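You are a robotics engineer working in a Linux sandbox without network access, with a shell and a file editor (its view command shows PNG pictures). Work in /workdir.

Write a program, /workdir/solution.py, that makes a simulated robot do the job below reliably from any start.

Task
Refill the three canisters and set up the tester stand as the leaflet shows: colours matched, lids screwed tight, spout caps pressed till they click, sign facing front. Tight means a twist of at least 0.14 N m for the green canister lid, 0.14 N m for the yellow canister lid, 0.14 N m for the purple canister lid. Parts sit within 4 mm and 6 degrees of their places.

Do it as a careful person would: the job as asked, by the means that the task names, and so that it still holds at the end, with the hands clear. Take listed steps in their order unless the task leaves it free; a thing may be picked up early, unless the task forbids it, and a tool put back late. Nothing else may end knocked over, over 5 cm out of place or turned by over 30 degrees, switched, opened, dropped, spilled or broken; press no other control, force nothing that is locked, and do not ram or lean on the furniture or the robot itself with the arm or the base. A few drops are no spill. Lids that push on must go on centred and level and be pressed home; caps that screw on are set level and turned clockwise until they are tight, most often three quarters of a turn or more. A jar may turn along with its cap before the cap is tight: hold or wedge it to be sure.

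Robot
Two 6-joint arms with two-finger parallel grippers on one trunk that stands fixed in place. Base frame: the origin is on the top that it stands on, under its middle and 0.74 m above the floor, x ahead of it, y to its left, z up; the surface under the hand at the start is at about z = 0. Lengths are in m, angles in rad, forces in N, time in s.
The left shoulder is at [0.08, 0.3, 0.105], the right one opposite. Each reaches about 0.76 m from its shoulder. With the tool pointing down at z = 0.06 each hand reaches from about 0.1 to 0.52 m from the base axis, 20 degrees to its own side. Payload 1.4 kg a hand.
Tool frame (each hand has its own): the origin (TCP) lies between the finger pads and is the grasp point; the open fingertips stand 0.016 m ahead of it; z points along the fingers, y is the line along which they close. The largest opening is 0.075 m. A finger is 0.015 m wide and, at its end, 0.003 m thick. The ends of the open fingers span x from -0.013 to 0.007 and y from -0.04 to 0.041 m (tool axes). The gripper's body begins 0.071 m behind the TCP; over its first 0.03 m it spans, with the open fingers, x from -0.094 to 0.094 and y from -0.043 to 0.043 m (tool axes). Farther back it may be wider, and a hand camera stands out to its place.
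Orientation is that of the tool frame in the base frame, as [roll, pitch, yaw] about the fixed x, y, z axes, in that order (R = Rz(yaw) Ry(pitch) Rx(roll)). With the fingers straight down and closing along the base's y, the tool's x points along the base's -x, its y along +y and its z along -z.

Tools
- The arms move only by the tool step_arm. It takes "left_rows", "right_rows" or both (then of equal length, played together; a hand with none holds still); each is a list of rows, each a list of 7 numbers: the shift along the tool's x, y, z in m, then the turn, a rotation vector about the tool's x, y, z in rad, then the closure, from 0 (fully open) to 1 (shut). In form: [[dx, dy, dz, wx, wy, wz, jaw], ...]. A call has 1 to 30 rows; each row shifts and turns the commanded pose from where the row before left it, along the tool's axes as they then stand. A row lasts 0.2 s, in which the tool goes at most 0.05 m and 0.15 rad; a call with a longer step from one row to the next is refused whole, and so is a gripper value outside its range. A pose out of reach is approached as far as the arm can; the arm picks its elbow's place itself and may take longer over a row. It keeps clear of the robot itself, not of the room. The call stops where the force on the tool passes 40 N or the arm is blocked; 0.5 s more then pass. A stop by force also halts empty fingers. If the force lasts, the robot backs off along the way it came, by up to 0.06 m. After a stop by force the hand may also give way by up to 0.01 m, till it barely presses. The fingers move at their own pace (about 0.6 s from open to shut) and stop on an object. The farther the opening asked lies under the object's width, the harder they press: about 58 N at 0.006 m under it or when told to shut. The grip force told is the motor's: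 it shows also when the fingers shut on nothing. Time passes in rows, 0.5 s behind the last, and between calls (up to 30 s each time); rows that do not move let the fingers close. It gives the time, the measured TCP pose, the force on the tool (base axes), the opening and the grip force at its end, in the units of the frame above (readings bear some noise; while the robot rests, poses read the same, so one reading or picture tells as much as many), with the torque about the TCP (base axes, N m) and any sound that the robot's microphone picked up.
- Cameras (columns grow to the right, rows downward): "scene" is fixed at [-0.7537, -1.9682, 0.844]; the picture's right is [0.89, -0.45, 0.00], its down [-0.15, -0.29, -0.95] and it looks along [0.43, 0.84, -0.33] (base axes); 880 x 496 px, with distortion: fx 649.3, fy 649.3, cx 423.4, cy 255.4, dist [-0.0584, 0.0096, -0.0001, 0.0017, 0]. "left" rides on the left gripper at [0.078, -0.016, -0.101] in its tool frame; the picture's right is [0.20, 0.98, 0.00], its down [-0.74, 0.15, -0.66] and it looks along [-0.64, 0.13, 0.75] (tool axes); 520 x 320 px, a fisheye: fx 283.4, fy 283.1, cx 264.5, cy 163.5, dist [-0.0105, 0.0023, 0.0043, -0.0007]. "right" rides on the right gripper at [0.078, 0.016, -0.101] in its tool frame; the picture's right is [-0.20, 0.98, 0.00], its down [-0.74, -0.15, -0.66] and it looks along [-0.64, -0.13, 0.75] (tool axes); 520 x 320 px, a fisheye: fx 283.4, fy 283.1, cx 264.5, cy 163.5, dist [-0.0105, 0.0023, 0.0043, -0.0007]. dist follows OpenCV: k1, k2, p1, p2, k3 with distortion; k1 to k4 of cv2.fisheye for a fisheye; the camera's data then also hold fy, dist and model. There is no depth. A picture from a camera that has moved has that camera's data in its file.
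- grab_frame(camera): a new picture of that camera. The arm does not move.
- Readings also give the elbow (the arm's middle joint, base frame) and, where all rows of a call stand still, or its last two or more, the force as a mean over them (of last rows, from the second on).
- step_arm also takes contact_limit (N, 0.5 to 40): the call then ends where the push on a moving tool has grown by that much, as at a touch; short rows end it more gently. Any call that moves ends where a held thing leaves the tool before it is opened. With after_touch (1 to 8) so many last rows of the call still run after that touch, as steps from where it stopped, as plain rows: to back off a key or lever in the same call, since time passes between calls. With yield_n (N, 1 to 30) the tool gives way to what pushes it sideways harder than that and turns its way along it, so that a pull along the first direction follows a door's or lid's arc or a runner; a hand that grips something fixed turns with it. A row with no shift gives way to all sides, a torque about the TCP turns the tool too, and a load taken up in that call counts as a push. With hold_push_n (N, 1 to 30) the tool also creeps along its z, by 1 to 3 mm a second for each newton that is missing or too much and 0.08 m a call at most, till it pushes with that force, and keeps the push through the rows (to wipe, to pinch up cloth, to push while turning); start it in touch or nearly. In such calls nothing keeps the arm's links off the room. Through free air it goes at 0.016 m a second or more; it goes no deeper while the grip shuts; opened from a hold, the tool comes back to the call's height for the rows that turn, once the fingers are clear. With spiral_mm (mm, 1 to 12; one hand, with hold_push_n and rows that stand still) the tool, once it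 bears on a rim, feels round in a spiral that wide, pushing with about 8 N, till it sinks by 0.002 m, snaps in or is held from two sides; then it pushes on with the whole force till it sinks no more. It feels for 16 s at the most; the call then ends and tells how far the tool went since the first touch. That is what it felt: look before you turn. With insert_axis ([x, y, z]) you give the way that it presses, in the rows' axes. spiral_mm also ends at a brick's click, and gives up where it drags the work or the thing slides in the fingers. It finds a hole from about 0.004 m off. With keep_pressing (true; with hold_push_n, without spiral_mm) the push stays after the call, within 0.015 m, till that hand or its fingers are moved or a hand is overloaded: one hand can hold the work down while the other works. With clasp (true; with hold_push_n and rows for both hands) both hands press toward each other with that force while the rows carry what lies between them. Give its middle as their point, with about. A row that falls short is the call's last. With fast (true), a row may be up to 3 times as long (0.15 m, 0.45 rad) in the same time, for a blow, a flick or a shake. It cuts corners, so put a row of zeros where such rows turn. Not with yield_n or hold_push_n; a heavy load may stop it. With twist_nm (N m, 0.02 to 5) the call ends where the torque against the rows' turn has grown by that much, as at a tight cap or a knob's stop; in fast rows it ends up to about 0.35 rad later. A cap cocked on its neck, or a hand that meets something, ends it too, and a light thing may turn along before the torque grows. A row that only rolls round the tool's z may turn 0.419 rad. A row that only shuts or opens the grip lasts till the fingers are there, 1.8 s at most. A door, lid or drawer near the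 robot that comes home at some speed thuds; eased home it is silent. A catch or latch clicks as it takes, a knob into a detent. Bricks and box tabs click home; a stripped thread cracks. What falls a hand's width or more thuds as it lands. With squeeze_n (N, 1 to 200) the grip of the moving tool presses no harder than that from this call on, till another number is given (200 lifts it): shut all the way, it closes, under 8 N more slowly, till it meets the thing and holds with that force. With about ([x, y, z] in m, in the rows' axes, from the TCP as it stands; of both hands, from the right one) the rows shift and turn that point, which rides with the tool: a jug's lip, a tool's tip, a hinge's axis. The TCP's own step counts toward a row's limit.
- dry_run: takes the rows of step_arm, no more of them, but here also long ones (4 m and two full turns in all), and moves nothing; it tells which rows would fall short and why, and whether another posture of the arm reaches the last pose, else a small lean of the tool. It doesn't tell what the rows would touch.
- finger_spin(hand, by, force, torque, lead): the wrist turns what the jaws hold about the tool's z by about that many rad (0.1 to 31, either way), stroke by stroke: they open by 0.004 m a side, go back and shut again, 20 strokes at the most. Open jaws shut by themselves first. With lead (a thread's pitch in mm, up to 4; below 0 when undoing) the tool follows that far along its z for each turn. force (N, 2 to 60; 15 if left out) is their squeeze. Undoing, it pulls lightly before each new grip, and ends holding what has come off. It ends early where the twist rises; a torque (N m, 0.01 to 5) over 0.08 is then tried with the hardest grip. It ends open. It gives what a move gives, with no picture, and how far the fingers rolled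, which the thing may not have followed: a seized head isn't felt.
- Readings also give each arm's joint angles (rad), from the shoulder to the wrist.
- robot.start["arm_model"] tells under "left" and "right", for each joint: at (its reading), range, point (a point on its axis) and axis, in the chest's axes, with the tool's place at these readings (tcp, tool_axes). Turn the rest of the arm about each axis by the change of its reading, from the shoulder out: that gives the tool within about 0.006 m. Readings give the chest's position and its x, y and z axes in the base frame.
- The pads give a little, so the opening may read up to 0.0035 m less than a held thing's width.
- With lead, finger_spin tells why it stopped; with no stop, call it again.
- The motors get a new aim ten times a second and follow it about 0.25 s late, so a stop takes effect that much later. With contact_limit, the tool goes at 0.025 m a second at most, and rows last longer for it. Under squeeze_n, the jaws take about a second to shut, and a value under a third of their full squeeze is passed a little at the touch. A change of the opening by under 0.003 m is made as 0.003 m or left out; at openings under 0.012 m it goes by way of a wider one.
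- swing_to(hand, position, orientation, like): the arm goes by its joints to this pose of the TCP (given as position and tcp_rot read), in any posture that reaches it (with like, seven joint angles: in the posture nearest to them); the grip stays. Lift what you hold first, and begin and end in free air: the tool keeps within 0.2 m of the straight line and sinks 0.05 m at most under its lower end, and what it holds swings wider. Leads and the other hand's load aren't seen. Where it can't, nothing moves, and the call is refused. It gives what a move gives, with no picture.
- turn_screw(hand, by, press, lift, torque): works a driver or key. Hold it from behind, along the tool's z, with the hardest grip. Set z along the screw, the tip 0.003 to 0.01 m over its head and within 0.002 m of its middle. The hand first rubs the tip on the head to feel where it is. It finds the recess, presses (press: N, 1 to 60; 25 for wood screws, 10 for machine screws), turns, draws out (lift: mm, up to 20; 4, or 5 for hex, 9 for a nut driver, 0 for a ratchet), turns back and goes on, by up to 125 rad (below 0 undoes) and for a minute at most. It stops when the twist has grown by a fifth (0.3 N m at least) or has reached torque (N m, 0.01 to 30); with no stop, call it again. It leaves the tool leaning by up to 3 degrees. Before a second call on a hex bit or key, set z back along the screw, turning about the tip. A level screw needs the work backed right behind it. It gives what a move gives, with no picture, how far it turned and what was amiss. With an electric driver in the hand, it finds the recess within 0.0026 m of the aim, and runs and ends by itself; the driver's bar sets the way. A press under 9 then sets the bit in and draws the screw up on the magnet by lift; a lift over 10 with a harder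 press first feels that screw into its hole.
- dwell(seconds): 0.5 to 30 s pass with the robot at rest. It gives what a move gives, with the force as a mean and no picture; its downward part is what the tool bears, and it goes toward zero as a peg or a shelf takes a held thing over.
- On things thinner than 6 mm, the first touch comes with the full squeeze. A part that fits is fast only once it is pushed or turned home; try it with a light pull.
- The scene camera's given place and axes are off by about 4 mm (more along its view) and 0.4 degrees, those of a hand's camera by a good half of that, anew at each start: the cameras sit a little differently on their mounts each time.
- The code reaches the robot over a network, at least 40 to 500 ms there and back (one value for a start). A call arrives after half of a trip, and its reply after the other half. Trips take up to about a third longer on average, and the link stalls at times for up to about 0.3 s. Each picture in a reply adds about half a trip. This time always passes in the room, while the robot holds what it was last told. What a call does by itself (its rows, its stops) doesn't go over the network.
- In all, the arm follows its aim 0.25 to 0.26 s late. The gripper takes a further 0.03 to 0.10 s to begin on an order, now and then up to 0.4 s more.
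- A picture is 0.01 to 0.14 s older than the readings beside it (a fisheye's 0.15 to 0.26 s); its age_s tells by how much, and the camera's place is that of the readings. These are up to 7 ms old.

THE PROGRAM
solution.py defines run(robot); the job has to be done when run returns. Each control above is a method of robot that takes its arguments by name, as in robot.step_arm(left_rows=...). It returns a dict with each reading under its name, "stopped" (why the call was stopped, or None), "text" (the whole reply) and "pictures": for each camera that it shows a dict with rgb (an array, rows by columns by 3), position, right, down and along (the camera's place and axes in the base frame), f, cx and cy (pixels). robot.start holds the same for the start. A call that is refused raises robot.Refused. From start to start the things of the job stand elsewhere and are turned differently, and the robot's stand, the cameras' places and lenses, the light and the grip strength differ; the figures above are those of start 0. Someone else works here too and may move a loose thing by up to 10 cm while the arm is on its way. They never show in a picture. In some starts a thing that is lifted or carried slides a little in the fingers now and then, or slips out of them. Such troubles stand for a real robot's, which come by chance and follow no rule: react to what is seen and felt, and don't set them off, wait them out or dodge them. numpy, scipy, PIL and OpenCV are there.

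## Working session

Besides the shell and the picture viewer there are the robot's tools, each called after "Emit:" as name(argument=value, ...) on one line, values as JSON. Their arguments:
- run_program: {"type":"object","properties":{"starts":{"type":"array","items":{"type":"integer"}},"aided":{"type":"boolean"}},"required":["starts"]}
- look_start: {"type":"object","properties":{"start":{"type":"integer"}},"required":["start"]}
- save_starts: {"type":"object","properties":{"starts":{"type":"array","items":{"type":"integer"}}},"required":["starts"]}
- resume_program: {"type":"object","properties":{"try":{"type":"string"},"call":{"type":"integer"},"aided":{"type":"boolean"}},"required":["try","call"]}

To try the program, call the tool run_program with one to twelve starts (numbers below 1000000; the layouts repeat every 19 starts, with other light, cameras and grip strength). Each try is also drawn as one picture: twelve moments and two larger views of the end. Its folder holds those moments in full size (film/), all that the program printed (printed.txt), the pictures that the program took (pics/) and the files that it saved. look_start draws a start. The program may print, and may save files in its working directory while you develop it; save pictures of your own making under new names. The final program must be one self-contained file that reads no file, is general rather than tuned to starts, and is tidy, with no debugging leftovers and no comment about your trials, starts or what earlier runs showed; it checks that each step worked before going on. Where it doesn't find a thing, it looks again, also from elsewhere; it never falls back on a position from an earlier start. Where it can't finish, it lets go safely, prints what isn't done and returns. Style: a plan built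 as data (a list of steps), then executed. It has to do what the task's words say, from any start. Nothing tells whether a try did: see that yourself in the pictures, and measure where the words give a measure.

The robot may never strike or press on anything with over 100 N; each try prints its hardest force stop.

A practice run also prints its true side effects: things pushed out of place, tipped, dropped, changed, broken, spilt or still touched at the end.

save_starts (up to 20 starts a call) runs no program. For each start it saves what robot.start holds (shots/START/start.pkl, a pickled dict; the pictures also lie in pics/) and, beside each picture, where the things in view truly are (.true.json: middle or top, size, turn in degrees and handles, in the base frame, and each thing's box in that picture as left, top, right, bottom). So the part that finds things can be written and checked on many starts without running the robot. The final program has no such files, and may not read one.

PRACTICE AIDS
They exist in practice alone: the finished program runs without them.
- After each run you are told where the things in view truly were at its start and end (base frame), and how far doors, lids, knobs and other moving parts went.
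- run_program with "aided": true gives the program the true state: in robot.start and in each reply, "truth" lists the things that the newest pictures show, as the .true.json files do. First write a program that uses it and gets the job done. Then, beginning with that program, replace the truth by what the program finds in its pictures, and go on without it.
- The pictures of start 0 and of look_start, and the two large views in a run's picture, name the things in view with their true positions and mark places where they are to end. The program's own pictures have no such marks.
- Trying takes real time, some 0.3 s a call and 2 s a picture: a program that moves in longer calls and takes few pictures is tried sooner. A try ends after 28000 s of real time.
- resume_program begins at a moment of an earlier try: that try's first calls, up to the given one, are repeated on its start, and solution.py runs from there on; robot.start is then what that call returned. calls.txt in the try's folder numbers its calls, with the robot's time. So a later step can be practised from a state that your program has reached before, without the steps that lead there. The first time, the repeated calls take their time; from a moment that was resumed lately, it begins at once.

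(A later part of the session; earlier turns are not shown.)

View /workdir/runs/002_start1/pics/000_scene.png

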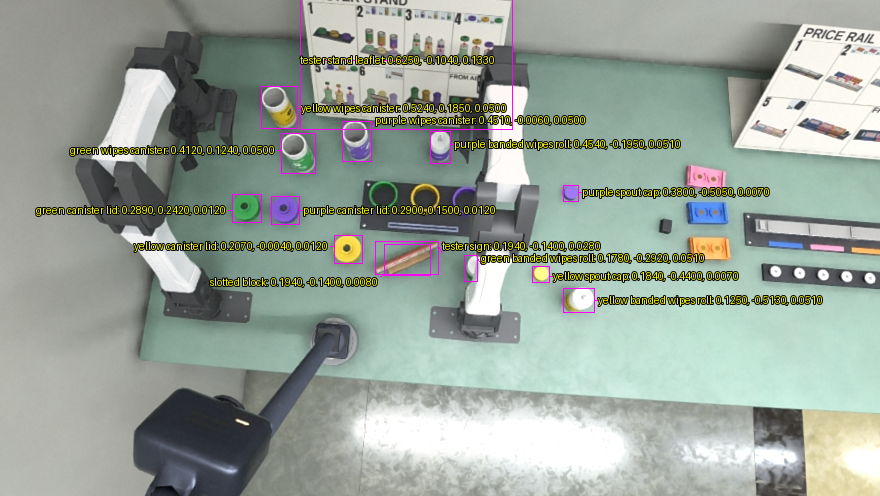

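```bash
cd /workdir; python3 -c "
import json
for s in range(9,19):
    t=json.load(open(f'shots/{s}/pics/000_scene.true.json'))
    c=json.load(open(f'shots/{s}/pics/000_scene.json'))
    print('---',s,c['position'],c['along'],c['f'],c['model'])
    print('; '.join(f\"{x['name'].replace('wipes ','').replace('banded ','').replace('canister lid','lid').replace('spout ','')} {x['centre'][0]} {x['centre'][1]} {x['yaw']:.0f}\" for x in t['things']))
"
python3 -c "
import pickle,cv2,numpy as np
ims=[]
for s in range(19):
    d=pickle.load(open(f'shots/{s}/start.pkl','rb'))
    im=d['pictures']['scene']['rgb']; print(s,im.shape, d['left_position'],d['right_position'])
    ims.append(cv2.resize(im,(660,372)))
ims.append(ims[0]*0)
for k in range(0,20,6):
    g=ims[k:k+6]
    while len(g)<6:g.append(ims[0]*0)
    cv2.imwrite(f'pics/sheet{k}.png',np.vstack([np.hstack(g[i:i+2]) for i in (0,2,4)])[...,::-1])
"
```

```text
--- 9 [0.0421, -0.2191, 1.0664] [0.1859, 0.2381, -0.9533] 525.2 radial
green canister 0.383 0.354 -72; green roll 0.422 -0.21 92; yellow canister 0.409 0.438 -94; yellow roll 0.435 -0.122 45; purple canister 0.432 0.267 106; purple roll 0.2 -0.113 -146; tester sign 0.172 0.062 -101; green lid 0.314 0.466 31; green cap 0.352 -0.17 -63; yellow lid 0.287 0.241 -103; yellow cap 0.236 -0.189 13; purple lid 0.161 0.266 -77; purple cap 0.2 -0.385 -174; black end cap 0.315 -0.525 -98; tester stand leaflet 0.6 0.047 -90; slotted block 0.172 0.062 -101
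--- 10 [-0.5034, -1.7356, 1.5185] [0.345, 0.7052, -0.6194] 649.3 radial
green canister 0.398 0.127 -106; green roll 0.394 -0.399 179; yellow canister 0.499 0.116 -38; yellow roll 0.45 -0.071 -100; purple canister 0.453 0.026 2; purple roll 0.12 -0.473 -148; tester sign 0.18 -0.1 -93; green lid 0.153 0.118 -120; green cap 0.227 -0.354 -56; yellow lid 0.36 0.035 -108; yellow cap 0.318 -0.45 135; purple lid 0.298 0.159 -68; purple cap 0.402 -0.555 -152; tester stand leaflet 0.625 -0.153 -88; slotted block 0.18 -0.1 -93
--- 11 [-0.0176, 0.0624, 1.0502] [0.2567, -0.0077, -0.9665] 579.5 radial
green canister 0.386 0.323 -83; green roll 0.156 -0.168 -38; yellow canister 0.483 0.381 178; yellow roll 0.436 0.065 -158; purple canister 0.447 0.195 -18; purple roll 0.443 -0.192 142; tester sign 0.187 0.106 -87; green lid 0.203 0.41 0; green cap 0.342 -0.201 -65; yellow lid 0.273 0.244 -78; yellow cap 0.21 -0.279 48; purple lid 0.292 0.338 -72; purple cap 0.323 -0.333 -117; black end cap 0.315 -0.525 -98; slotted block 0.187 0.106 -87; tester stand leaflet 0.614 0.068 -89
--- 12 [-0.0837, -0.1478, 1.1064] [0.3466, 0.0257, -0.9377] 567.8 radial
green canister 0.514 0.208 -106; green roll 0.426 -0.232 -23; yellow canister 0.482 0.325 -16; yellow roll 0.504 -0.48 -25; purple canister 0.423 0.177 20; purple roll 0.09 -0.101 166; tester sign 0.19 -0.12 -119; green lid 0.181 0.33 -179; green cap 0.318 -0.249 -148; yellow lid 0.182 0.134 -55; yellow cap 0.183 -0.221 90; purple lid 0.321 0.151 -129; purple cap 0.128 -0.498 -91; tester stand leaflet 0.571 -0.131 -90; slotted block 0.19 -0.12 -119; black end cap 0.315 -0.625 -98
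--- 13 [0.077, 0.1032, 1.0898] [0.1896, -0.0863, -0.9781] 533.0 radial
green canister 0.462 0.223 -102; green roll 0.438 -0.188 77; yellow canister 0.523 0.312 -48; yellow roll 0.444 -0.027 95; purple canister 0.415 0.126 -91; purple roll 0.163 -0.202 -144; tester sign 0.163 -0.07 -99; green lid 0.164 0.283 -77; green cap 0.265 -0.27 -13; yellow lid 0.328 0.153 -8; yellow cap 0.395 -0.419 69; purple lid 0.183 0.12 -82; purple cap 0.249 -0.437 50; tester stand leaflet 0.606 -0.142 -94; slotted block 0.163 -0.07 -99; black end cap 0.315 -0.625 -98
--- 14 [-0.5322, -0.9007, 1.3373] [0.4627, 0.527, -0.7128] 649.3 radial
green canister 0.371 0.333 -87; green roll 0.161 -0.31 -163; yellow canister 0.425 0.418 154; yellow roll 0.345 -0.289 80; purple canister 0.42 0.247 -3; purple roll 0.512 -0.256 73; tester sign 0.195 0.106 -91; green lid 0.246 0.424 -58; green cap 0.213 -0.119 -92; yellow lid 0.268 0.246 -70; purple lid 0.285 0.335 -90; purple cap 0.32 -0.38 -5; tester stand leaflet 0.587 0.115 -84; black end cap 0.315 -0.525 -98; slotted block 0.195 0.106 -91; blue label back 0.355 -0.625 -86
--- 15 [-0.0252, 0.035, 1.1028] [0.2552, -0.0829, -0.9633] 481.4 radial
green canister 0.511 0.215 -74; green roll 0.159 -0.283 -88; yellow canister 0.509 0.359 -47; yellow roll 0.471 -0.383 -91; purple canister 0.37 0.203 -25; purple roll 0.192 -0.151 58; tester sign 0.171 0.002 -86; green lid 0.328 0.426 -64; green cap 0.241 -0.236 -57; yellow lid 0.275 0.196 -83; yellow cap 0.387 -0.2 145; purple lid 0.399 0.294 -83; purple cap 0.374 -0.41 -95; black end cap 0.315 -0.575 -98; orange label back 0.27 -0.675 -87; blue label back 0.355 -0.675 -86
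--- 16 [0.0099, 0.0121, 1.1376] [0.2107, 0.0543, -0.976] 501.0 radial
green canister 0.475 0.359 -87; green roll 0.165 -0.062 -18; yellow canister 0.41 0.502 -30; yellow roll 0.114 0.032 -176; purple canister 0.378 0.325 -22; purple roll 0.313 -0.384 125; tester sign 0.19 0.068 -82; green lid 0.216 0.469 -96; green cap 0.36 -0.124 -9; yellow lid 0.292 0.302 -102; yellow cap 0.235 -0.222 -5; purple lid 0.173 0.279 -91; purple cap 0.359 -0.184 -62; black end cap 0.315 -0.475 -98; tester stand leaflet 0.571 0.05 -95; pink label back 0.44 -0.575 -96
--- 17 [-0.2094, -0.0529, 1.4081] [0.3825, -0.0058, -0.9239] 649.3 radial
green canister 0.51 0.155 -99; green roll 0.086 -0.103 -112; yellow canister 0.389 0.271 -18; yellow roll 0.523 -0.401 8; purple canister 0.401 0.157 -18; purple roll 0.455 -0.167 -37; tester sign 0.183 -0.009 -93; green lid 0.284 0.321 -81; green cap 0.22 -0.21 -70; yellow lid 0.302 0.128 -83; yellow cap 0.398 -0.255 23; purple lid 0.276 0.227 -145; purple cap 0.194 -0.405 -57; tester stand leaflet 0.62 -0.109 -93; black end cap 0.315 -0.625 -98; slotted block 0.183 -0.009 -93
--- 18 [-0.0922, 0.0068, 0.6284] [0.5096, 0.0509, -0.8589] 428.9 radial
green canister 0.404 0.44 -96; green roll 0.271 -0.239 -6; yellow canister 0.514 0.537 -68; yellow roll 0.459 -0.138 -140; purple canister 0.388 0.333 -25; purple roll 0.104 -0.08 108; tester sign 0.214 0.056 -98; green lid 0.243 0.548 -99; green cap 0.148 0.005 -54; yellow lid 0.175 0.206 -56; yellow cap 0.213 -0.129 154; purple lid 0.288 0.428 -13; purple cap 0.269 -0.31 -15; tester stand leaflet 0.582 0.242 -81; black end cap 0.315 -0.425 -98; blue label back 0.355 -0.525 -86
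0 (496, 880, 3) [0.3966, 0.2959, 0.125] [0.3972, -0.2951, 0.1246]
1 (496, 880, 3) [0.3946, 0.2957, 0.1216] [0.3963, -0.2956, 0.1248]
2 (496, 880, 3) [0.3956, 0.2959, 0.1214] [0.3972, -0.295, 0.1246]
3 (496, 880, 3) [0.3981, 0.2953, 0.1068] [0.3968, -0.2956, 0.1241]
4 (496, 880, 3) [0.3975, 0.2955, 0.1212] [0.3965, -0.2955, 0.124]
5 (496, 880, 3) [0.3973, 0.2955, 0.1225] [0.3966, -0.2961, 0.1243]
6 (496, 880, 3) [0.396, 0.2949, 0.131] [0.3954, -0.2965, 0.128]
7 (496, 880, 3) [0.1893, 0.6282, 0.1194] [0.3965, -0.2956, 0.1248]
8 (496, 880, 3) [0.3944, 0.2957, 0.1248] [0.3975, -0.2955, 0.1242]
9 (496, 880, 3) [0.3962, 0.2949, 0.1213] [0.3983, -0.2954, 0.1242]
10 (496, 880, 3) [0.3945, 0.2958, 0.1217] [0.3964, -0.2958, 0.1244]
11 (496, 880, 3) [0.3944, 0.2949, 0.1211] [0.3966, -0.2955, 0.1239]
12 (496, 880, 3) [0.3961, 0.2949, 0.1146] [0.3978, -0.2956, 0.1235]
13 (496, 880, 3) [0.3952, 0.2956, 0.1203] [0.3968, -0.2952, 0.1239]
14 (496, 880, 3) [0.396, 0.2955, 0.1205] [0.3975, -0.296, 0.124]
15 (496, 880, 3) [0.3968, 0.2963, 0.1273] [0.2913, -0.3736, 0.1276]
16 (496, 880, 3) [0.3946, 0.2954, 0.1215] [0.3983, -0.2955, 0.1243]
17 (496, 880, 3) [0.3959, 0.2957, 0.1203] [0.3977, -0.2947, 0.1239]
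18 (496, 880, 3) [0.3954, 0.2954, 0.1213] [0.3969, -0.2958, 0.1245]
```

View /workdir/pics/sheet0.png

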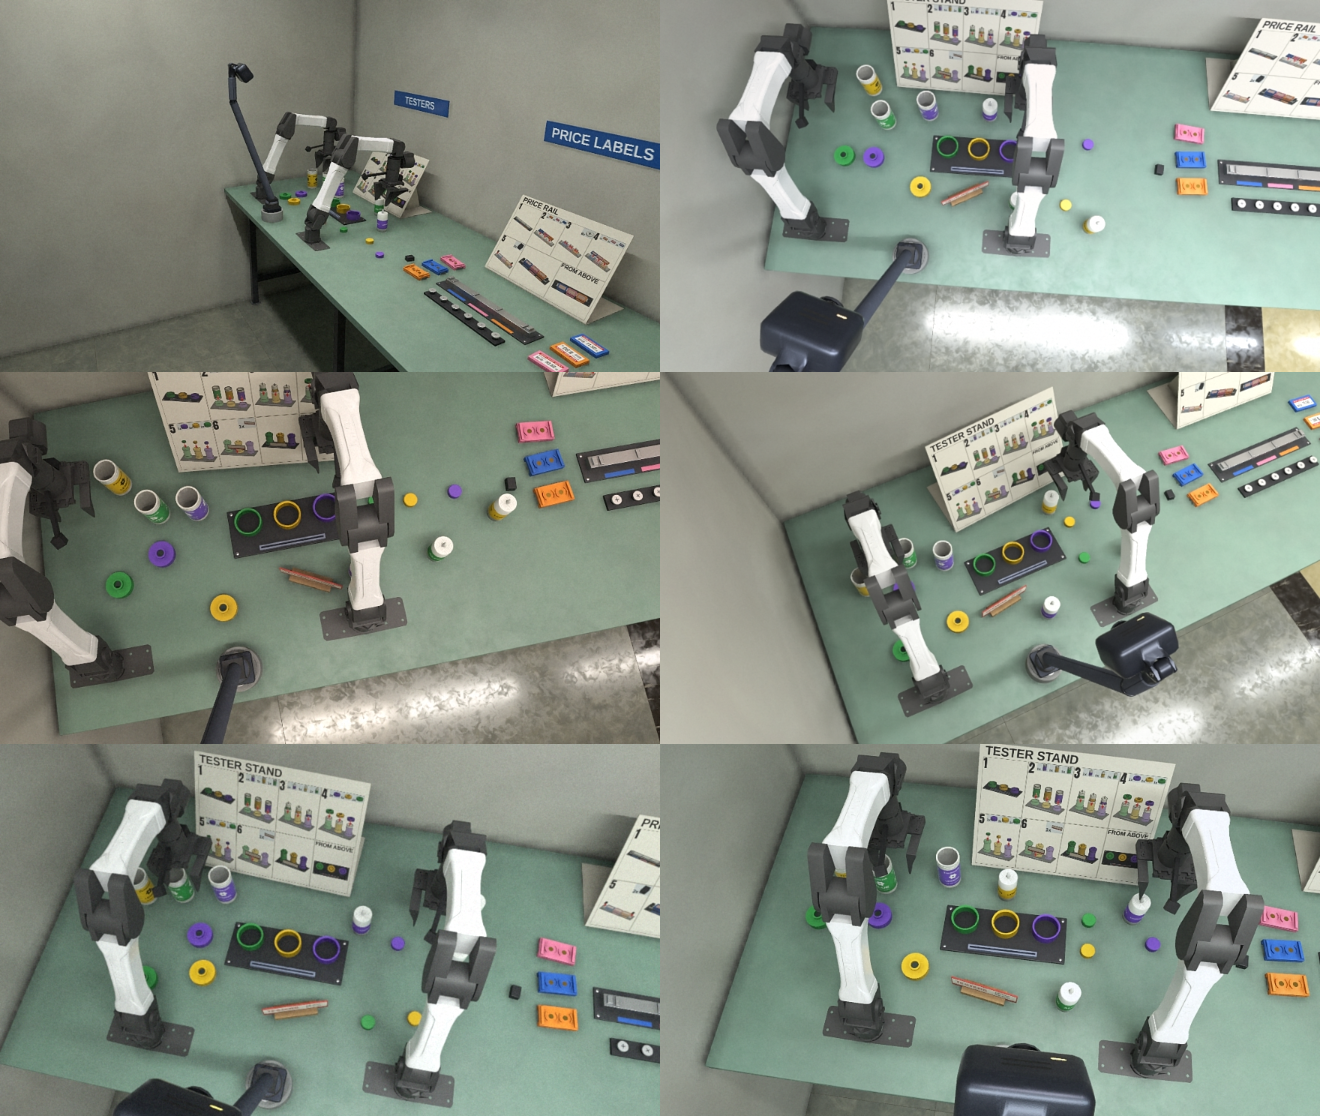

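View /workdir/pics/sheet6.png

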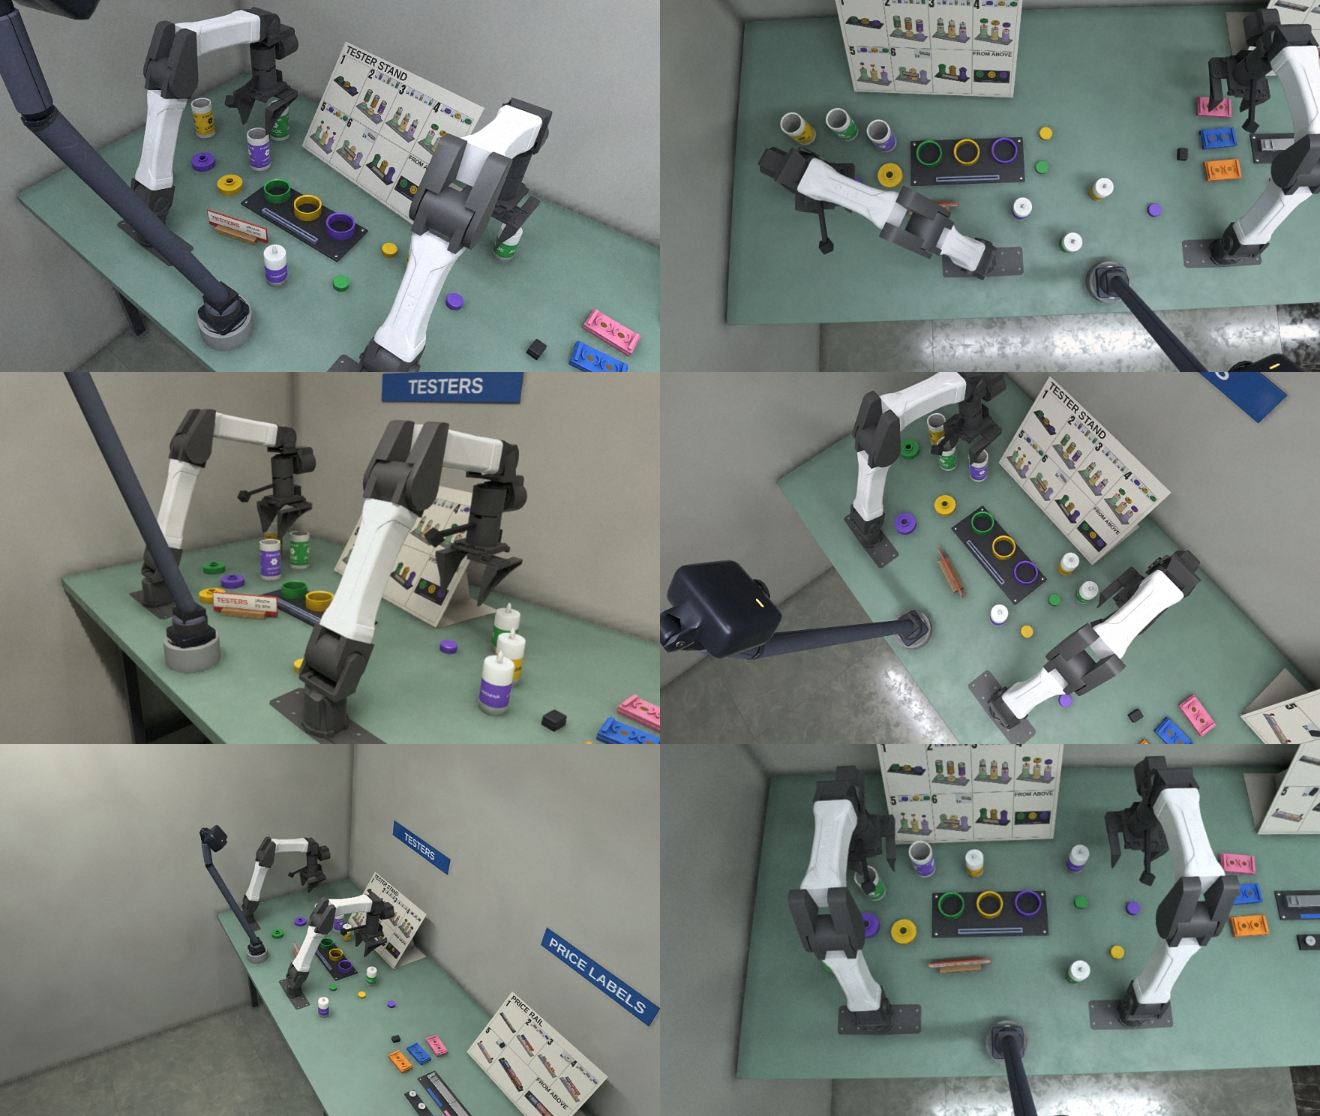

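View /workdir/pics/sheet12.png

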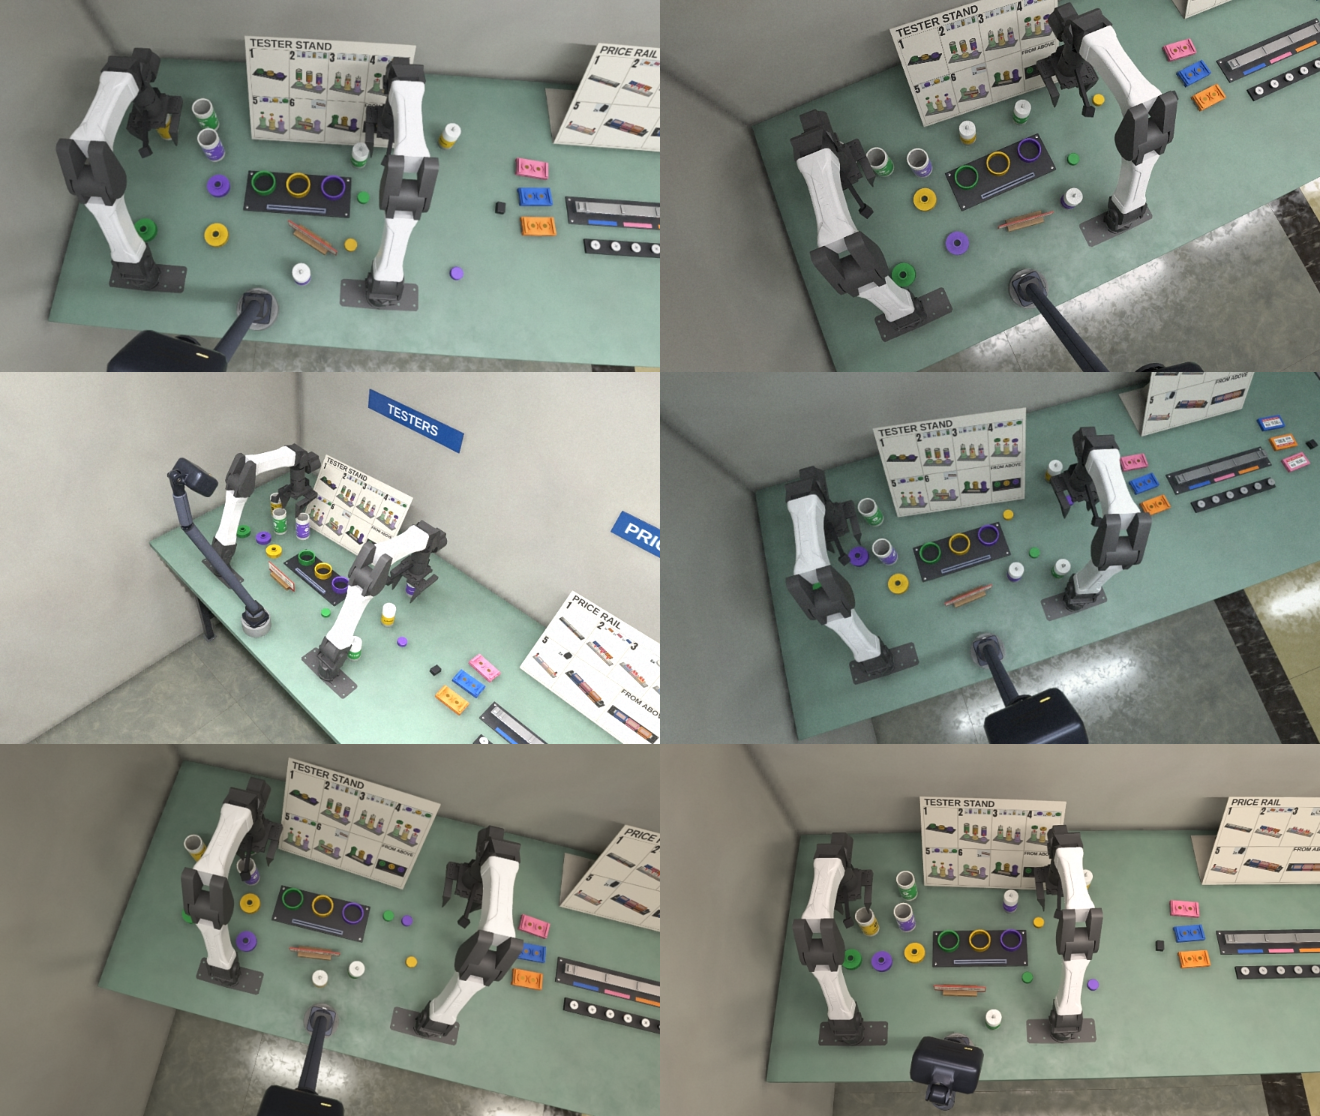

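```bash
cd /workdir; python3 -c "
import pickle,cv2,numpy as np
d=pickle.load(open('shots/5/start.pkl','rb'))
im=d['pictures']['scene']['rgb']
a=cv2.resize(im[0:190,400:700],None,fx=4,fy=4,interpolation=cv2.INTER_CUBIC)
d=pickle.load(open('shots/6/start.pkl','rb'))
im=d['pictures']['scene']['rgb']
b=cv2.resize(im[200:390,250:550],None,fx=4,fy=4,interpolation=cv2.INTER_CUBIC)
cv2.imwrite('pics/z.png',np.vstack([a,b])[...,::-1])
"
```

```text
(no output)
```

View /workdir/pics/z.png

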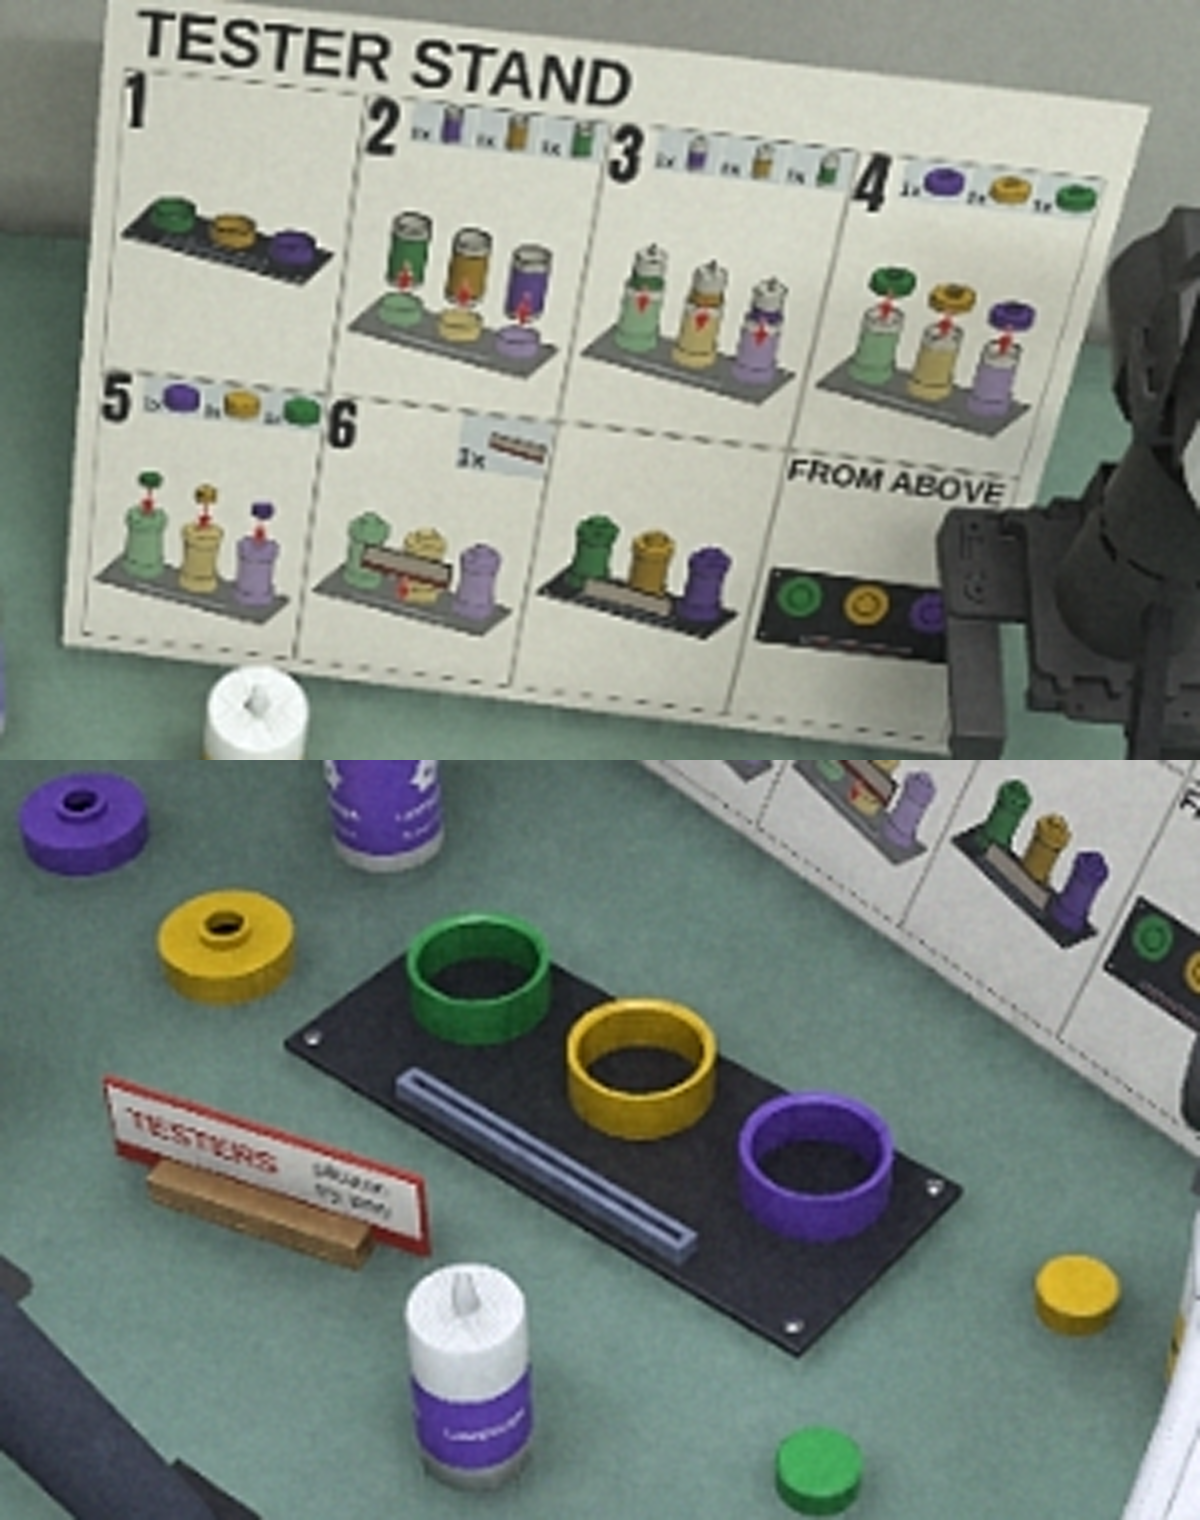

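```bash
cd /workdir; cat > solution.py <<'EOF'
import os, sys, time, pickle
import numpy as np
def run(robot):
    print(os.getcwd(), os.listdir('.'), os.path.exists('/workdir/shots'), sys.version, os.cpu_count())
    print([a for a in dir(robot) if not a.startswith('_')])
    print(robot.start.get('truth'))
    def show(r,t0):
        print('real',round(time.time()-t0,2), {k:v for k,v in r.items() if k not in('pictures','text','truth')}, list(r.get('pictures',{})))
    t=time.time(); r=robot.step_arm(left_rows=[[0,0,-0.02,0,0,0,0]]); show(r,t); print(r['text'])
    for i in range(3):
        t=time.time(); r=robot.step_arm(left_rows=[[0,0,0,0,0,0,0]]); print(time.time()-t, r['time'], r['left_position'], r['left_tcp_rot'])
    t=time.time(); r=robot.grab_frame(camera='left'); show(r,t); print(r['text'])
    t=time.time(); r=robot.dry_run(left_rows=[[0,0,-0.1,0,0,0,0]]); show(r,t); print(r['text'])
    t=time.time(); r=robot.dwell(seconds=0.5); show(r,t); print(r['text'])
    t=time.time(); r=robot.swing_to(hand='left',position=[0.3,0.2,0.16],orientation=[3.1416,0,3.1416-0.4]); show(r,t); print(r['text'])
    t=time.time(); r=robot.grab_frame(camera='left'); show(r,t)
    for i in range(6):
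        t=time.time(); r=robot.step_arm(left_rows=[[0.002,0,0,0,0,0,0]]); print(time.time()-t, r['time'], r['left_position'], r['left_tcp_rot'],r['left_contact_force'])
    for i in range(6):
        t=time.time(); r=robot.step_arm(left_rows=[[-0.002,0,0,0,0,0,0]]); print(time.time()-t, r['time'], r['left_position'], r['left_tcp_rot'],r['left_contact_force'])
    print(r.get('truth'))
EOF
```

```text
(no output)
```

Emit:
run_program(starts=[5], aided=true)

```text
start 5: the program ran to its end; ended at 24 s after 21 calls; force stops 0; side effects: none; picture: runs/003_start5/film.png
truly, at the start (base frame, m): green wipes canister middle [0.415, 0.334, 0.05], turned -91.0 degrees; green banded wipes roll middle [0.168, -0.121, 0.051], turned -60.0 degrees; yellow wipes canister middle [0.414, 0.424, 0.05], turned -52.0 degrees; yellow banded wipes roll middle [0.426, 0.036, 0.051], turned 80.0 degrees; purple wipes canister middle [0.452, 0.18, 0.05], turned -180.0 degrees; purple banded wipes roll middle [0.401, -0.269, 0.051], turned 162.0 degrees; tester sign middle [0.167, 0.059, 0.028], turned -100.0 degrees; green canister lid middle [0.305, 0.476, 0.012], turned -97.0 degrees; green spout cap middle [0.376, -0.166, 0.007], turned -164.0 degrees; yellow canister lid middle [0.207, 0.222, 0.012], turned -72.0 degrees; yellow spout cap middle [0.296, -0.166, 0.007], turned -12.0 degrees; purple canister lid middle [0.325, 0.333, 0.012], turned -84.0 degrees; purple spout cap middle [0.332, -0.317, 0.007], turned -108.0 degrees; black end cap middle [0.315, -0.525, 0.009], turned -98.0 degrees; tester stand leaflet middle [0.589, -0.08, 0.133], turned -91.0 degrees; slotted block middle [0.167, 0.059, 0.008], turned -100.0 degrees
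truly, at the end (base frame, m): green wipes canister middle [0.415, 0.334, 0.05], turned -91.0 degrees; green banded wipes roll middle [0.168, -0.121, 0.051], turned -60.0 degrees; yellow wipes canister middle [0.414, 0.424, 0.05], turned -52.0 degrees; yellow banded wipes roll middle [0.426, 0.036, 0.051], turned 80.0 degrees; purple wipes canister middle [0.452, 0.18, 0.05], turned -180.0 degrees; purple banded wipes roll middle [0.401, -0.269, 0.051], turned 162.0 degrees; tester sign middle [0.167, 0.059, 0.028], turned -100.0 degrees; green canister lid middle [0.305, 0.476, 0.012], turned -97.0 degrees; green spout cap middle [0.376, -0.166, 0.007], turned -164.0 degrees; yellow canister lid middle [0.207, 0.222, 0.012], turned -72.0 degrees; yellow spout cap middle [0.296, -0.166, 0.007], turned -12.0 degrees; purple canister lid middle [0.325, 0.333, 0.012], turned -84.0 degrees; purple spout cap middle [0.332, -0.317, 0.007], turned -108.0 degrees; slotted block middle [0.167, 0.059, 0.008], turned -100.0 degrees; black end cap middle [0.315, -0.525, 0.009], turned -98.0 degrees; tester stand leaflet middle [0.589, -0.08, 0.133], turned -91.0 degrees
5, 0.0, 2.745] [-2.3, 1.9, -1.0]
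1.111501693725586 23.3 [0.2975, 0.2015, 0.1598] [-3.135, 0.0, 2.745] [-4.4, 1.2, -2.8]
[{'name': 'green wipes canister', 'centre': [0.415, 0.334, 0.05], 'size': [0.054, 0.054, 0.1], 'yaw': -91.0, 'tilt': 0, 'foot_top_z': [0.0, 0.1]}, {'name': 'green banded wipes roll', 'centre': [0.168, -0.121, 0.051], 'size': [0.044, 0.044, 0.101], 'yaw': -60.0, 'tilt': 0, 'foot_top_z': [0.0, 0.101]}, {'name': 'yellow wipes canister', 'centre': [0.414, 0.424, 0.05], 'size': [0.054, 0.054, 0.1], 'yaw': -52.0, 'tilt': 0, 'foot_top_z': [0.0, 0.1]}, {'name': 'yellow banded wipes roll', 'centre': [0.426, 0.036, 0.051], 'size': [0.044, 0.044, 0.101], 'yaw': 80.0, 'tilt': 0, 'foot_top_z': [0.0, 0.101]}, {'name': 'purple wipes canister', 'centre': [0.452, 0.18, 0.05], 'size': [0.054, 0.054, 0.1], 'yaw': -180.0, 'tilt': 0, 'foot_top_z': [0.0, 0.1]}, {'name': 'purple banded wipes roll', 'centre': [0.401, -0.269, 0.051], 'size': [0.044, 0.044, 0.101], 'yaw': 162.0, 'tilt': 0, 'foot_top_z': [0.0, 0.101]}, {'name': 'tester sign', 'centre': [0.167, 0.059, 0.028], 'size': [0.15, 0.003, 0.045], 'yaw': -100.0, 'tilt': 0, 'foot_top_z': [0.005, 0.05]}, {'name': 'green canister lid', 'centre': [0.305, 0.476, 0.012], 'size': [0.062, 0.062, 0.023], 'yaw': -97.0, 'tilt': 0, 'foot_top_z': [0.0, 0.023]}, {'name': 'green spout cap', 'centre': [0.376, -0.166, 0.007], 'size': [0.033, 0.033, 0.014], 'yaw': -164.0, 'tilt': 0, 'foot_top_z': [0.0, 0.014]}, {'name': 'yellow canister lid', 'centre': [0.207, 0.222, 0.012], 'size': [0.062, 0.062, 0.023], 'yaw': -72.0, 'tilt': 0, 'foot_top_z': [0.0, 0.023]}, {'name': 'yellow spout cap', 'centre': [0.296, -0.166, 0.007], 'size': [0.033, 0.033, 0.014], 'yaw': -12.0, 'tilt': 0, 'foot_top_z': [0.0, 0.014]}, {'name': 'purple canister lid', 'centre': [0.325, 0.333, 0.012], 'size':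 [0.062, 0.062, 0.023], 'yaw': -84.0, 'tilt': 0, 'foot_top_z': [0.0, 0.023]}, {'name': 'purple spout cap', 'centre': [0.332, -0.317, 0.007], 'size': [0.033, 0.033, 0.014], 'yaw': -108.0, 'tilt': 0, 'foot_top_z': [0.0, 0.014]}, {'name': 'slotted block', 'centre': [0.167, 0.059, 0.008], 'size': [0.1, 0.032, 0.015], 'yaw': -100.0, 'tilt': 0, 'foot_top_z': [0.0, 0.015]}, {'name': 'black end cap', 'centre': [0.315, -0.525, 0.009], 'size': [0.022, 0.03, 0.017], 'yaw': -98.0, 'tilt': 0, 'foot_top_z': [0.0, 0.017]}, {'name': 'tester stand leaflet', 'centre': [0.589, -0.08, 0.133], 'size': [0.42, 0.193, 0.265], 'yaw': -91.0, 'tilt': 0, 'foot_top_z': [0.0, 0.265]}]
```

```bash
cd /workdir; ls runs/003_start5 runs/003_start5/*/; cut -c1-900 runs/003_start5/printed.txt; cat runs/003_start5/calls.txt | head -8
```

```text
runs/003_start5:
calls.txt
film
film.png
pics
printed.txt
solution.py

runs/003_start5/film/:
00_0s.png
01_0s.png
02_6s.png
03_6s.png
04_12s.png
05_12s.png
06_18s.png
07_18s.png
08_23s.png
09_23s.png
10_24s.png
11_24s.png

runs/003_start5/pics/:
000_left.json
000_left.png
000_right.json
000_right.png
000_scene.json
000_scene.png
005_left.json
005_left.png
010_left.json
010_left.png
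/workdir/runs/003_start5 ['.link', 'solution.py', 'printed.txt', 'pics'] True 3.13.15 (main, Aug  5 2026, 12:25:43) [GCC 15.3.0] 2
['Refused', 'start']
[{'name': 'green wipes canister', 'centre': [0.415, 0.334, 0.05], 'size': [0.054, 0.054, 0.1], 'yaw': -91.0, 'tilt': 0, 'foot_top_z': [0.0, 0.1]}, {'name': 'green banded wipes roll', 'centre': [0.168, -0.121, 0.051], 'size': [0.044, 0.044, 0.101], 'yaw': -60.0, 'tilt': 0, 'foot_top_z': [0.0, 0.101]}, {'name': 'yellow wipes canister', 'centre': [0.414, 0.424, 0.05], 'size': [0.054, 0.054, 0.1], 'yaw': -52.0, 'tilt': 0, 'foot_top_z': [0.0, 0.1]}, {'name': 'yellow banded wipes roll', 'centre': [0.426, 0.036, 0.051], 'size': [0.044, 0.044, 0.101], 'yaw': 80.0, 'tilt': 0, 'foot_top_z': [0.0, 0.101]}, {'name': 'purple wipes canister', 'centre': [0.452, 0.18, 0.05], 'size': [0.054, 0.054, 0.1], 'yaw': -180.0, 'tilt': 0, 'foot_top_z': [0.0, 0.1]}, {'name': 'purple banded wipes roll', 'centre': [0.401, -0.269, 0.051], 'size': [0.044, 0.044, 0.101], 'yaw': 162.0, 'tilt': 0, 'foot_top_z': [0.0, 0.1
real 1.23 {'stopped': None, 'time': 1.0, 'left_position': [0.396, 0.2942, 0.1432], 'left_tcp_rot': [-3.135, 0.0, 3.14], 'left_contact_force': [-3.6, -0.7, -2.0], 'left_wrist_torque': [0.01, -0.05, -0.03], 'left_finger_gap': 0.0749, 'left_grip_force': 0.0, 'left_joint angles': [0.012, 0.433, 0.0, 1.223, 1.485, 1.564, 0.01], 'left_elbow': [0.191, 0.2981, 0.3451], 'right_position': [0.3966, -0.2959, 0.1243], 'right_tcp_rot': [3.134, -0.019, 3.138], 'right_contact_force': [-0.3, 0.2, -0.2], 'right_wrist_torque': [-0.03, 0.0, -0.02], 'right_finger_gap': 0.0749, 'right_grip_force': 0.1, 'right_joint angles': [0.007, 0.445, 0.0, 1.286, 1.429, 1.564, 0.012], 'right_elbow': [0.1941, -0.2989, 0.343], "left joints allow a turn about the tool's z of":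 [2.094, -2.094], 'chest position': [0.0001, -0.0, 0.1051], 'chest axes': [[1.0, 0.0, 0.0], [0.0, 1.0, 0.0], [0.0, 0.0, 1.0]]} []
time: 1.0
left_position: [0.396, 0.2942, 0.1432]
left_tcp_rot: [-3.135, 0.0, 3.14]
left_contact_force: [-3.6, -0.7, -2.0]
left_wrist_torque: [0.01, -0.05, -0.03]
left_finger_gap: 0.0749
left_grip_force: 0.0
left_joint angles: [0.012, 0.433, 0.0, 1.223, 1.485, 1.564, 0.01]
left_elbow: [0.191, 0.2981, 0.3451]
right_position: [0.3966, -0.2959, 0.1243]
right_tcp_rot: [3.134, -0.019, 3.138]
right_contact_force: [-0.3, 0.2, -0.2]
right_wrist_torque: [-0.03, 0.0, -0.02]
right_finger_gap: 0.0749
right_grip_force: 0.1
right_joint angles: [0.007, 0.445, 0.0, 1.286, 1.429, 1.564, 0.012]
right_elbow: [0.1941, -0.2989, 0.343]
left joints allow a turn about the tool's z of: [2.094, -2.094]
chest position: [0.0001, -0.0, 0.1051]
chest axes: [[1.0, 0.0, 0.0], [0.0, 1.0, 0.0], [0.0, 0.0, 1.0]]
1.2423176765441895 2.1 [0.3961, 0.2943, 0.1433] [-3.135, 0.0, 3.14]
1.2730345726013184 3.3 [0.3962, 0.2943, 0.1433] [-3.135, 0.0, 3.14]
1.2020082473754883 4.5 [0.3963, 0.2943, 0.1433] [-3.135, 0.0, 3.14]
real 1.35 {'stopped': None, 'taken': ''} ['left']
taken
real 0.69 {'stopped': None, 'left hand would fall short': 'row 1 (row 1: joint 4 at its end (1 is at the shoulder); short by 0.091 m and 0.0 rad; no clear posture reaches the last pose from here; it does with the tool turned by [0.367, -0.367, 0.0] rad about the base axes)'} []
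left hand would fall short: row 1 (row 1: joint 4 at its end (1 is at the shoulder); short by 0.091 m and 0.0 rad; no clear posture reaches the last pose from here; it does with the tool turned by [0.367, -0.367, 0.0] rad about the base axes)
real 1.82 {'stopped': None, 'time': 7.2, 'left_position': [0.3964, 0.2943, 0.1434], 'left_tcp_rot': [-3.135, 0.002, 3.14], 'left_contact_force': [-2.9, -0.6, -1.9], 'left_mean force': [-2.42, 0.42, -1.66], 'left_wrist_torque': [0.04, -0.05, -0.01], 'left_finger_gap': 0.0749, 'left_grip_force': 0.1, 'left_joint angles': [0.012, 0.433, 0.0, 1.222, 1.485, 1.564, 0.01], 'left_elbow': [0.191, 0.2981, 0.3451], 'right_position': [0.3966, -0.2959, 0.1243], 'right_tcp_rot': [3.136, -0.019, 3.138], 'right_contact_force': [-0.6, 0.8, 0.0], 'right_mean force': [-0.06, -0.18, -0.23], 'right_wrist_torque': [-0.03, 0.0, 0.0], 'right_finger_gap': 0.0749, 'right_grip_force': 0.2, 'right_joint angles': [0.007, 0.445, 0.0, 1.286, 1.429, 1.564, 0.012], 'right_elbow': [0.1941, -0.2989, 0.343], 'chest position': [0.0001, -0.0, 0.1051], 'chest axes': [[1.0, 0.0, 0.0], [0.0, 1.0, 0.0], [0.0, 0.0, 1.0]]} []
time: 7.2
left_position: [0.3964, 0.2943, 0.1434]
left_tcp_rot: [-3.135, 0.002, 3.14]
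left_contact_force: [-2.9, -0.6, -1.9]
left_mean force: [-2.42, 0.42, -1.66]
left_wrist_torque: [0.04, -0.05, -0.01]
left_finger_gap: 0.0749
left_grip_force: 0.1
left_joint angles: [0.012, 0.433, 0.0, 1.222, 1.485, 1.564, 0.01]
left_elbow: [0.191, 0.2981, 0.3451]
right_position: [0.3966, -0.2959, 0.1243]
right_tcp_rot: [3.136, -0.019, 3.138]
right_contact_force: [-0.6, 0.8, 0.0]
right_mean force: [-0.06, -0.18, -0.23]
right_wrist_torque: [-0.03, 0.0, 0.0]
right_finger_gap: 0.0749
right_grip_force: 0.2
right_joint angles: [0.007, 0.445, 0.0, 1.286, 1.429, 1.564, 0.012]
right_elbow: [0.1941, -0.2989, 0.343]
chest position: [0.0001, -0.0, 0.1051]
chest axes: [[1.0, 0.0, 0.0], [0.0, 1.0, 0.0], [0.0, 0.0, 1.0]]
real 1.59 {'stopped': None, 'time': 8.6, 'left_position': [0.3026, 0.1999, 0.1604], 'left_tcp_rot': [-3.136, 0.0, 2.757], 'left_contact_force': [4.3, -0.5, 1.9], 'left_wrist_torque': [0.0, 0.05, 0.04], 'left_finger_gap': 0.0749, 'left_grip_force': 0.1, 'left_joint angles': [0.387, 0.14, 0.0, 1.536, 1.468, 1.566, 0.003], 'left_elbow': [0.1122, 0.2791, 0.3659], 'right_position': [0.3966, -0.296, 0.1244], 'right_tcp_rot': [3.136, -0.019, 3.138], 'right_contact_force': [0.5, -0.3, 0.6], 'right_wrist_torque': [-0.03, 0.0, 0.03], 'right_finger_gap': 0.0749, 'right_grip_force': 0.0, 'right_joint angles': [0.007, 0.445, 0.0, 1.286, 1.429, 1.564, 0.012], 'right_elbow': [0.1929, -0.299, 0.343], 'chest position': [0.0001, -0.0, 0.1051], 'chest axes': [[1.0, 0.0, 0.0], [0.0, 1.0, 0.0], [0.0, 0.0, 1.0]]} []
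time: 8.6
left_position: [0.3026, 0.1999, 0.1604]
left_tcp_rot: [-3.136, 0.0, 2.757]
left_contact_force: [4.3, -0.5, 1.9]
left_wrist_torque: [0.0, 0.05, 0.04]
left_finger_gap: 0.0749
left_grip_force: 0.1
left_joint angles: [0.387, 0.14, 0.0, 1.536, 1.468, 1.566, 0.003]
left_elbow: [0.1122, 0.2791, 0.3659]
right_position: [0.3966, -0.296, 0.1244]
right_tcp_rot: [3.136, -0.019, 3.138]
right_contact_force: [0.5, -0.3, 0.6]
right_wrist_torque: [-0.03, 0.0, 0.03]
right_finger_gap: 0.0749
right_grip_force: 0.0
right_joint angles: [0.007, 0.445, 0.0, 1.286, 1.429, 1.564, 0.012]
right_elbow: [0.1929, -0.299, 0.343]
chest position: [0.0001, -0.0, 0.1051]
chest axes: [[1.0, 0.0, 0.0], [0.0, 1.0, 0.0], [0.0, 0.0, 1.0]]
real 1.11 {'stopped': None, 'taken': ''} ['left']
1.5033931732177734 10.4 [0.2988, 0.2006, 0.1584] [-3.134, -0.008, 2.752] [1.9, -1.0, 1.0]
1.164597749710083 11.6 [0.2965, 0.2014, 0.1588] [-3.134, -0.007, 2.752] [1.7, -0.7, 2.0]
1.5510449409484863 12.8 [0.2951, 0.2016, 0.1592] [-3.134, -0.007, 2.752] [2.3, -0.3, 0.9]
1.2278945446014404 13.9 [0.2935, 0.2022, 0.1596] [-3.134, -0.007, 2.751] [2.0, -1.5, 0.4]
1.2281489372253418 15.1 [0.2917, 0.2028, 0.1599] [-3.135, -0.005, 2.751] [1.8, -1.4, 0.6]
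1.2254040241241455 16.3 [0.2887, 0.2042, 0.1592] [-3.135, -0.005, 2.751] [1.9, -1.3, 1.4]
1.2155156135559082 17.5 [0.289, 0.2056, 0.1593] [-3.135, -0.009, 2.75] [-3.8, 0.8, -2.4]
1.3418686389923096 18.7 [0.29, 0.2042, 0.1602] [-3.135, -0.004, 2.745] [-1.9, 1.4, -2.2]
1.0830323696136475 19.8 [0.2916, 0.2043, 0.1599] [-3.135, -0.002, 2.747] [-3.4, 0.9, -2.7]
1.0246193408966064 21.0 [0.2939, 0.2026, 0.1605] [-3.135, 0.0, 2.745] [-2.8, 0.4, -1.8]
1.0007023811340332 22.1 [0.2953, 0.2021, 0.1598] [-3.135, 0.0, 2.745] [-2.3, 1.9, -1.0]
1.111501693725586 23.3 [0.2975, 0.2015, 0.1598] [-3.135, 0.0, 2.745] [-4.4, 1.2, -2.8]
[{'name': 'green wipes canister', 'centre': [0.415, 0.334, 0.05], 'size': [0.054, 0.054, 0.1], 'yaw': -91.0, 'tilt': 0, 'foot_top_z': [0.0, 0.1]}, {'name': 'green banded wipes roll', 'centre': [0.168, -0.121, 0.051], 'size': [0.044, 0.044, 0.101], 'yaw': -60.0, 'tilt': 0, 'foot_top_z': [0.0, 0.101]}, {'name': 'yellow wipes canister', 'centre': [0.414, 0.424, 0.05], 'size': [0.054, 0.054, 0.1], 'yaw': -52.0, 'tilt': 0, 'foot_top_z': [0.0, 0.1]}, {'name': 'yellow banded wipes roll', 'centre': [0.426, 0.036, 0.051], 'size': [0.044, 0.044, 0.101], 'yaw': 80.0, 'tilt': 0, 'foot_top_z': [0.0, 0.101]}, {'name': 'purple wipes canister', 'centre': [0.452, 0.18, 0.05], 'size': [0.054, 0.054, 0.1], 'yaw': -180.0, 'tilt': 0, 'foot_top_z': [0.0, 0.1]}, {'name': 'purple banded wipes roll', 'centre': [0.401, -0.269, 0.051], 'size': [0.044, 0.044, 0.101], 'yaw': 162.0, 'tilt': 0, 'foot_top_z': [0.0, 0.1
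1 1.0 s step_arm
2 2.1 s step_arm
3 3.3 s step_arm
4 4.5 s step_arm
5 5.0 s grab_frame
6 5.7 s dry_run
7 7.2 s dwell
8 8.6 s swing_to
```

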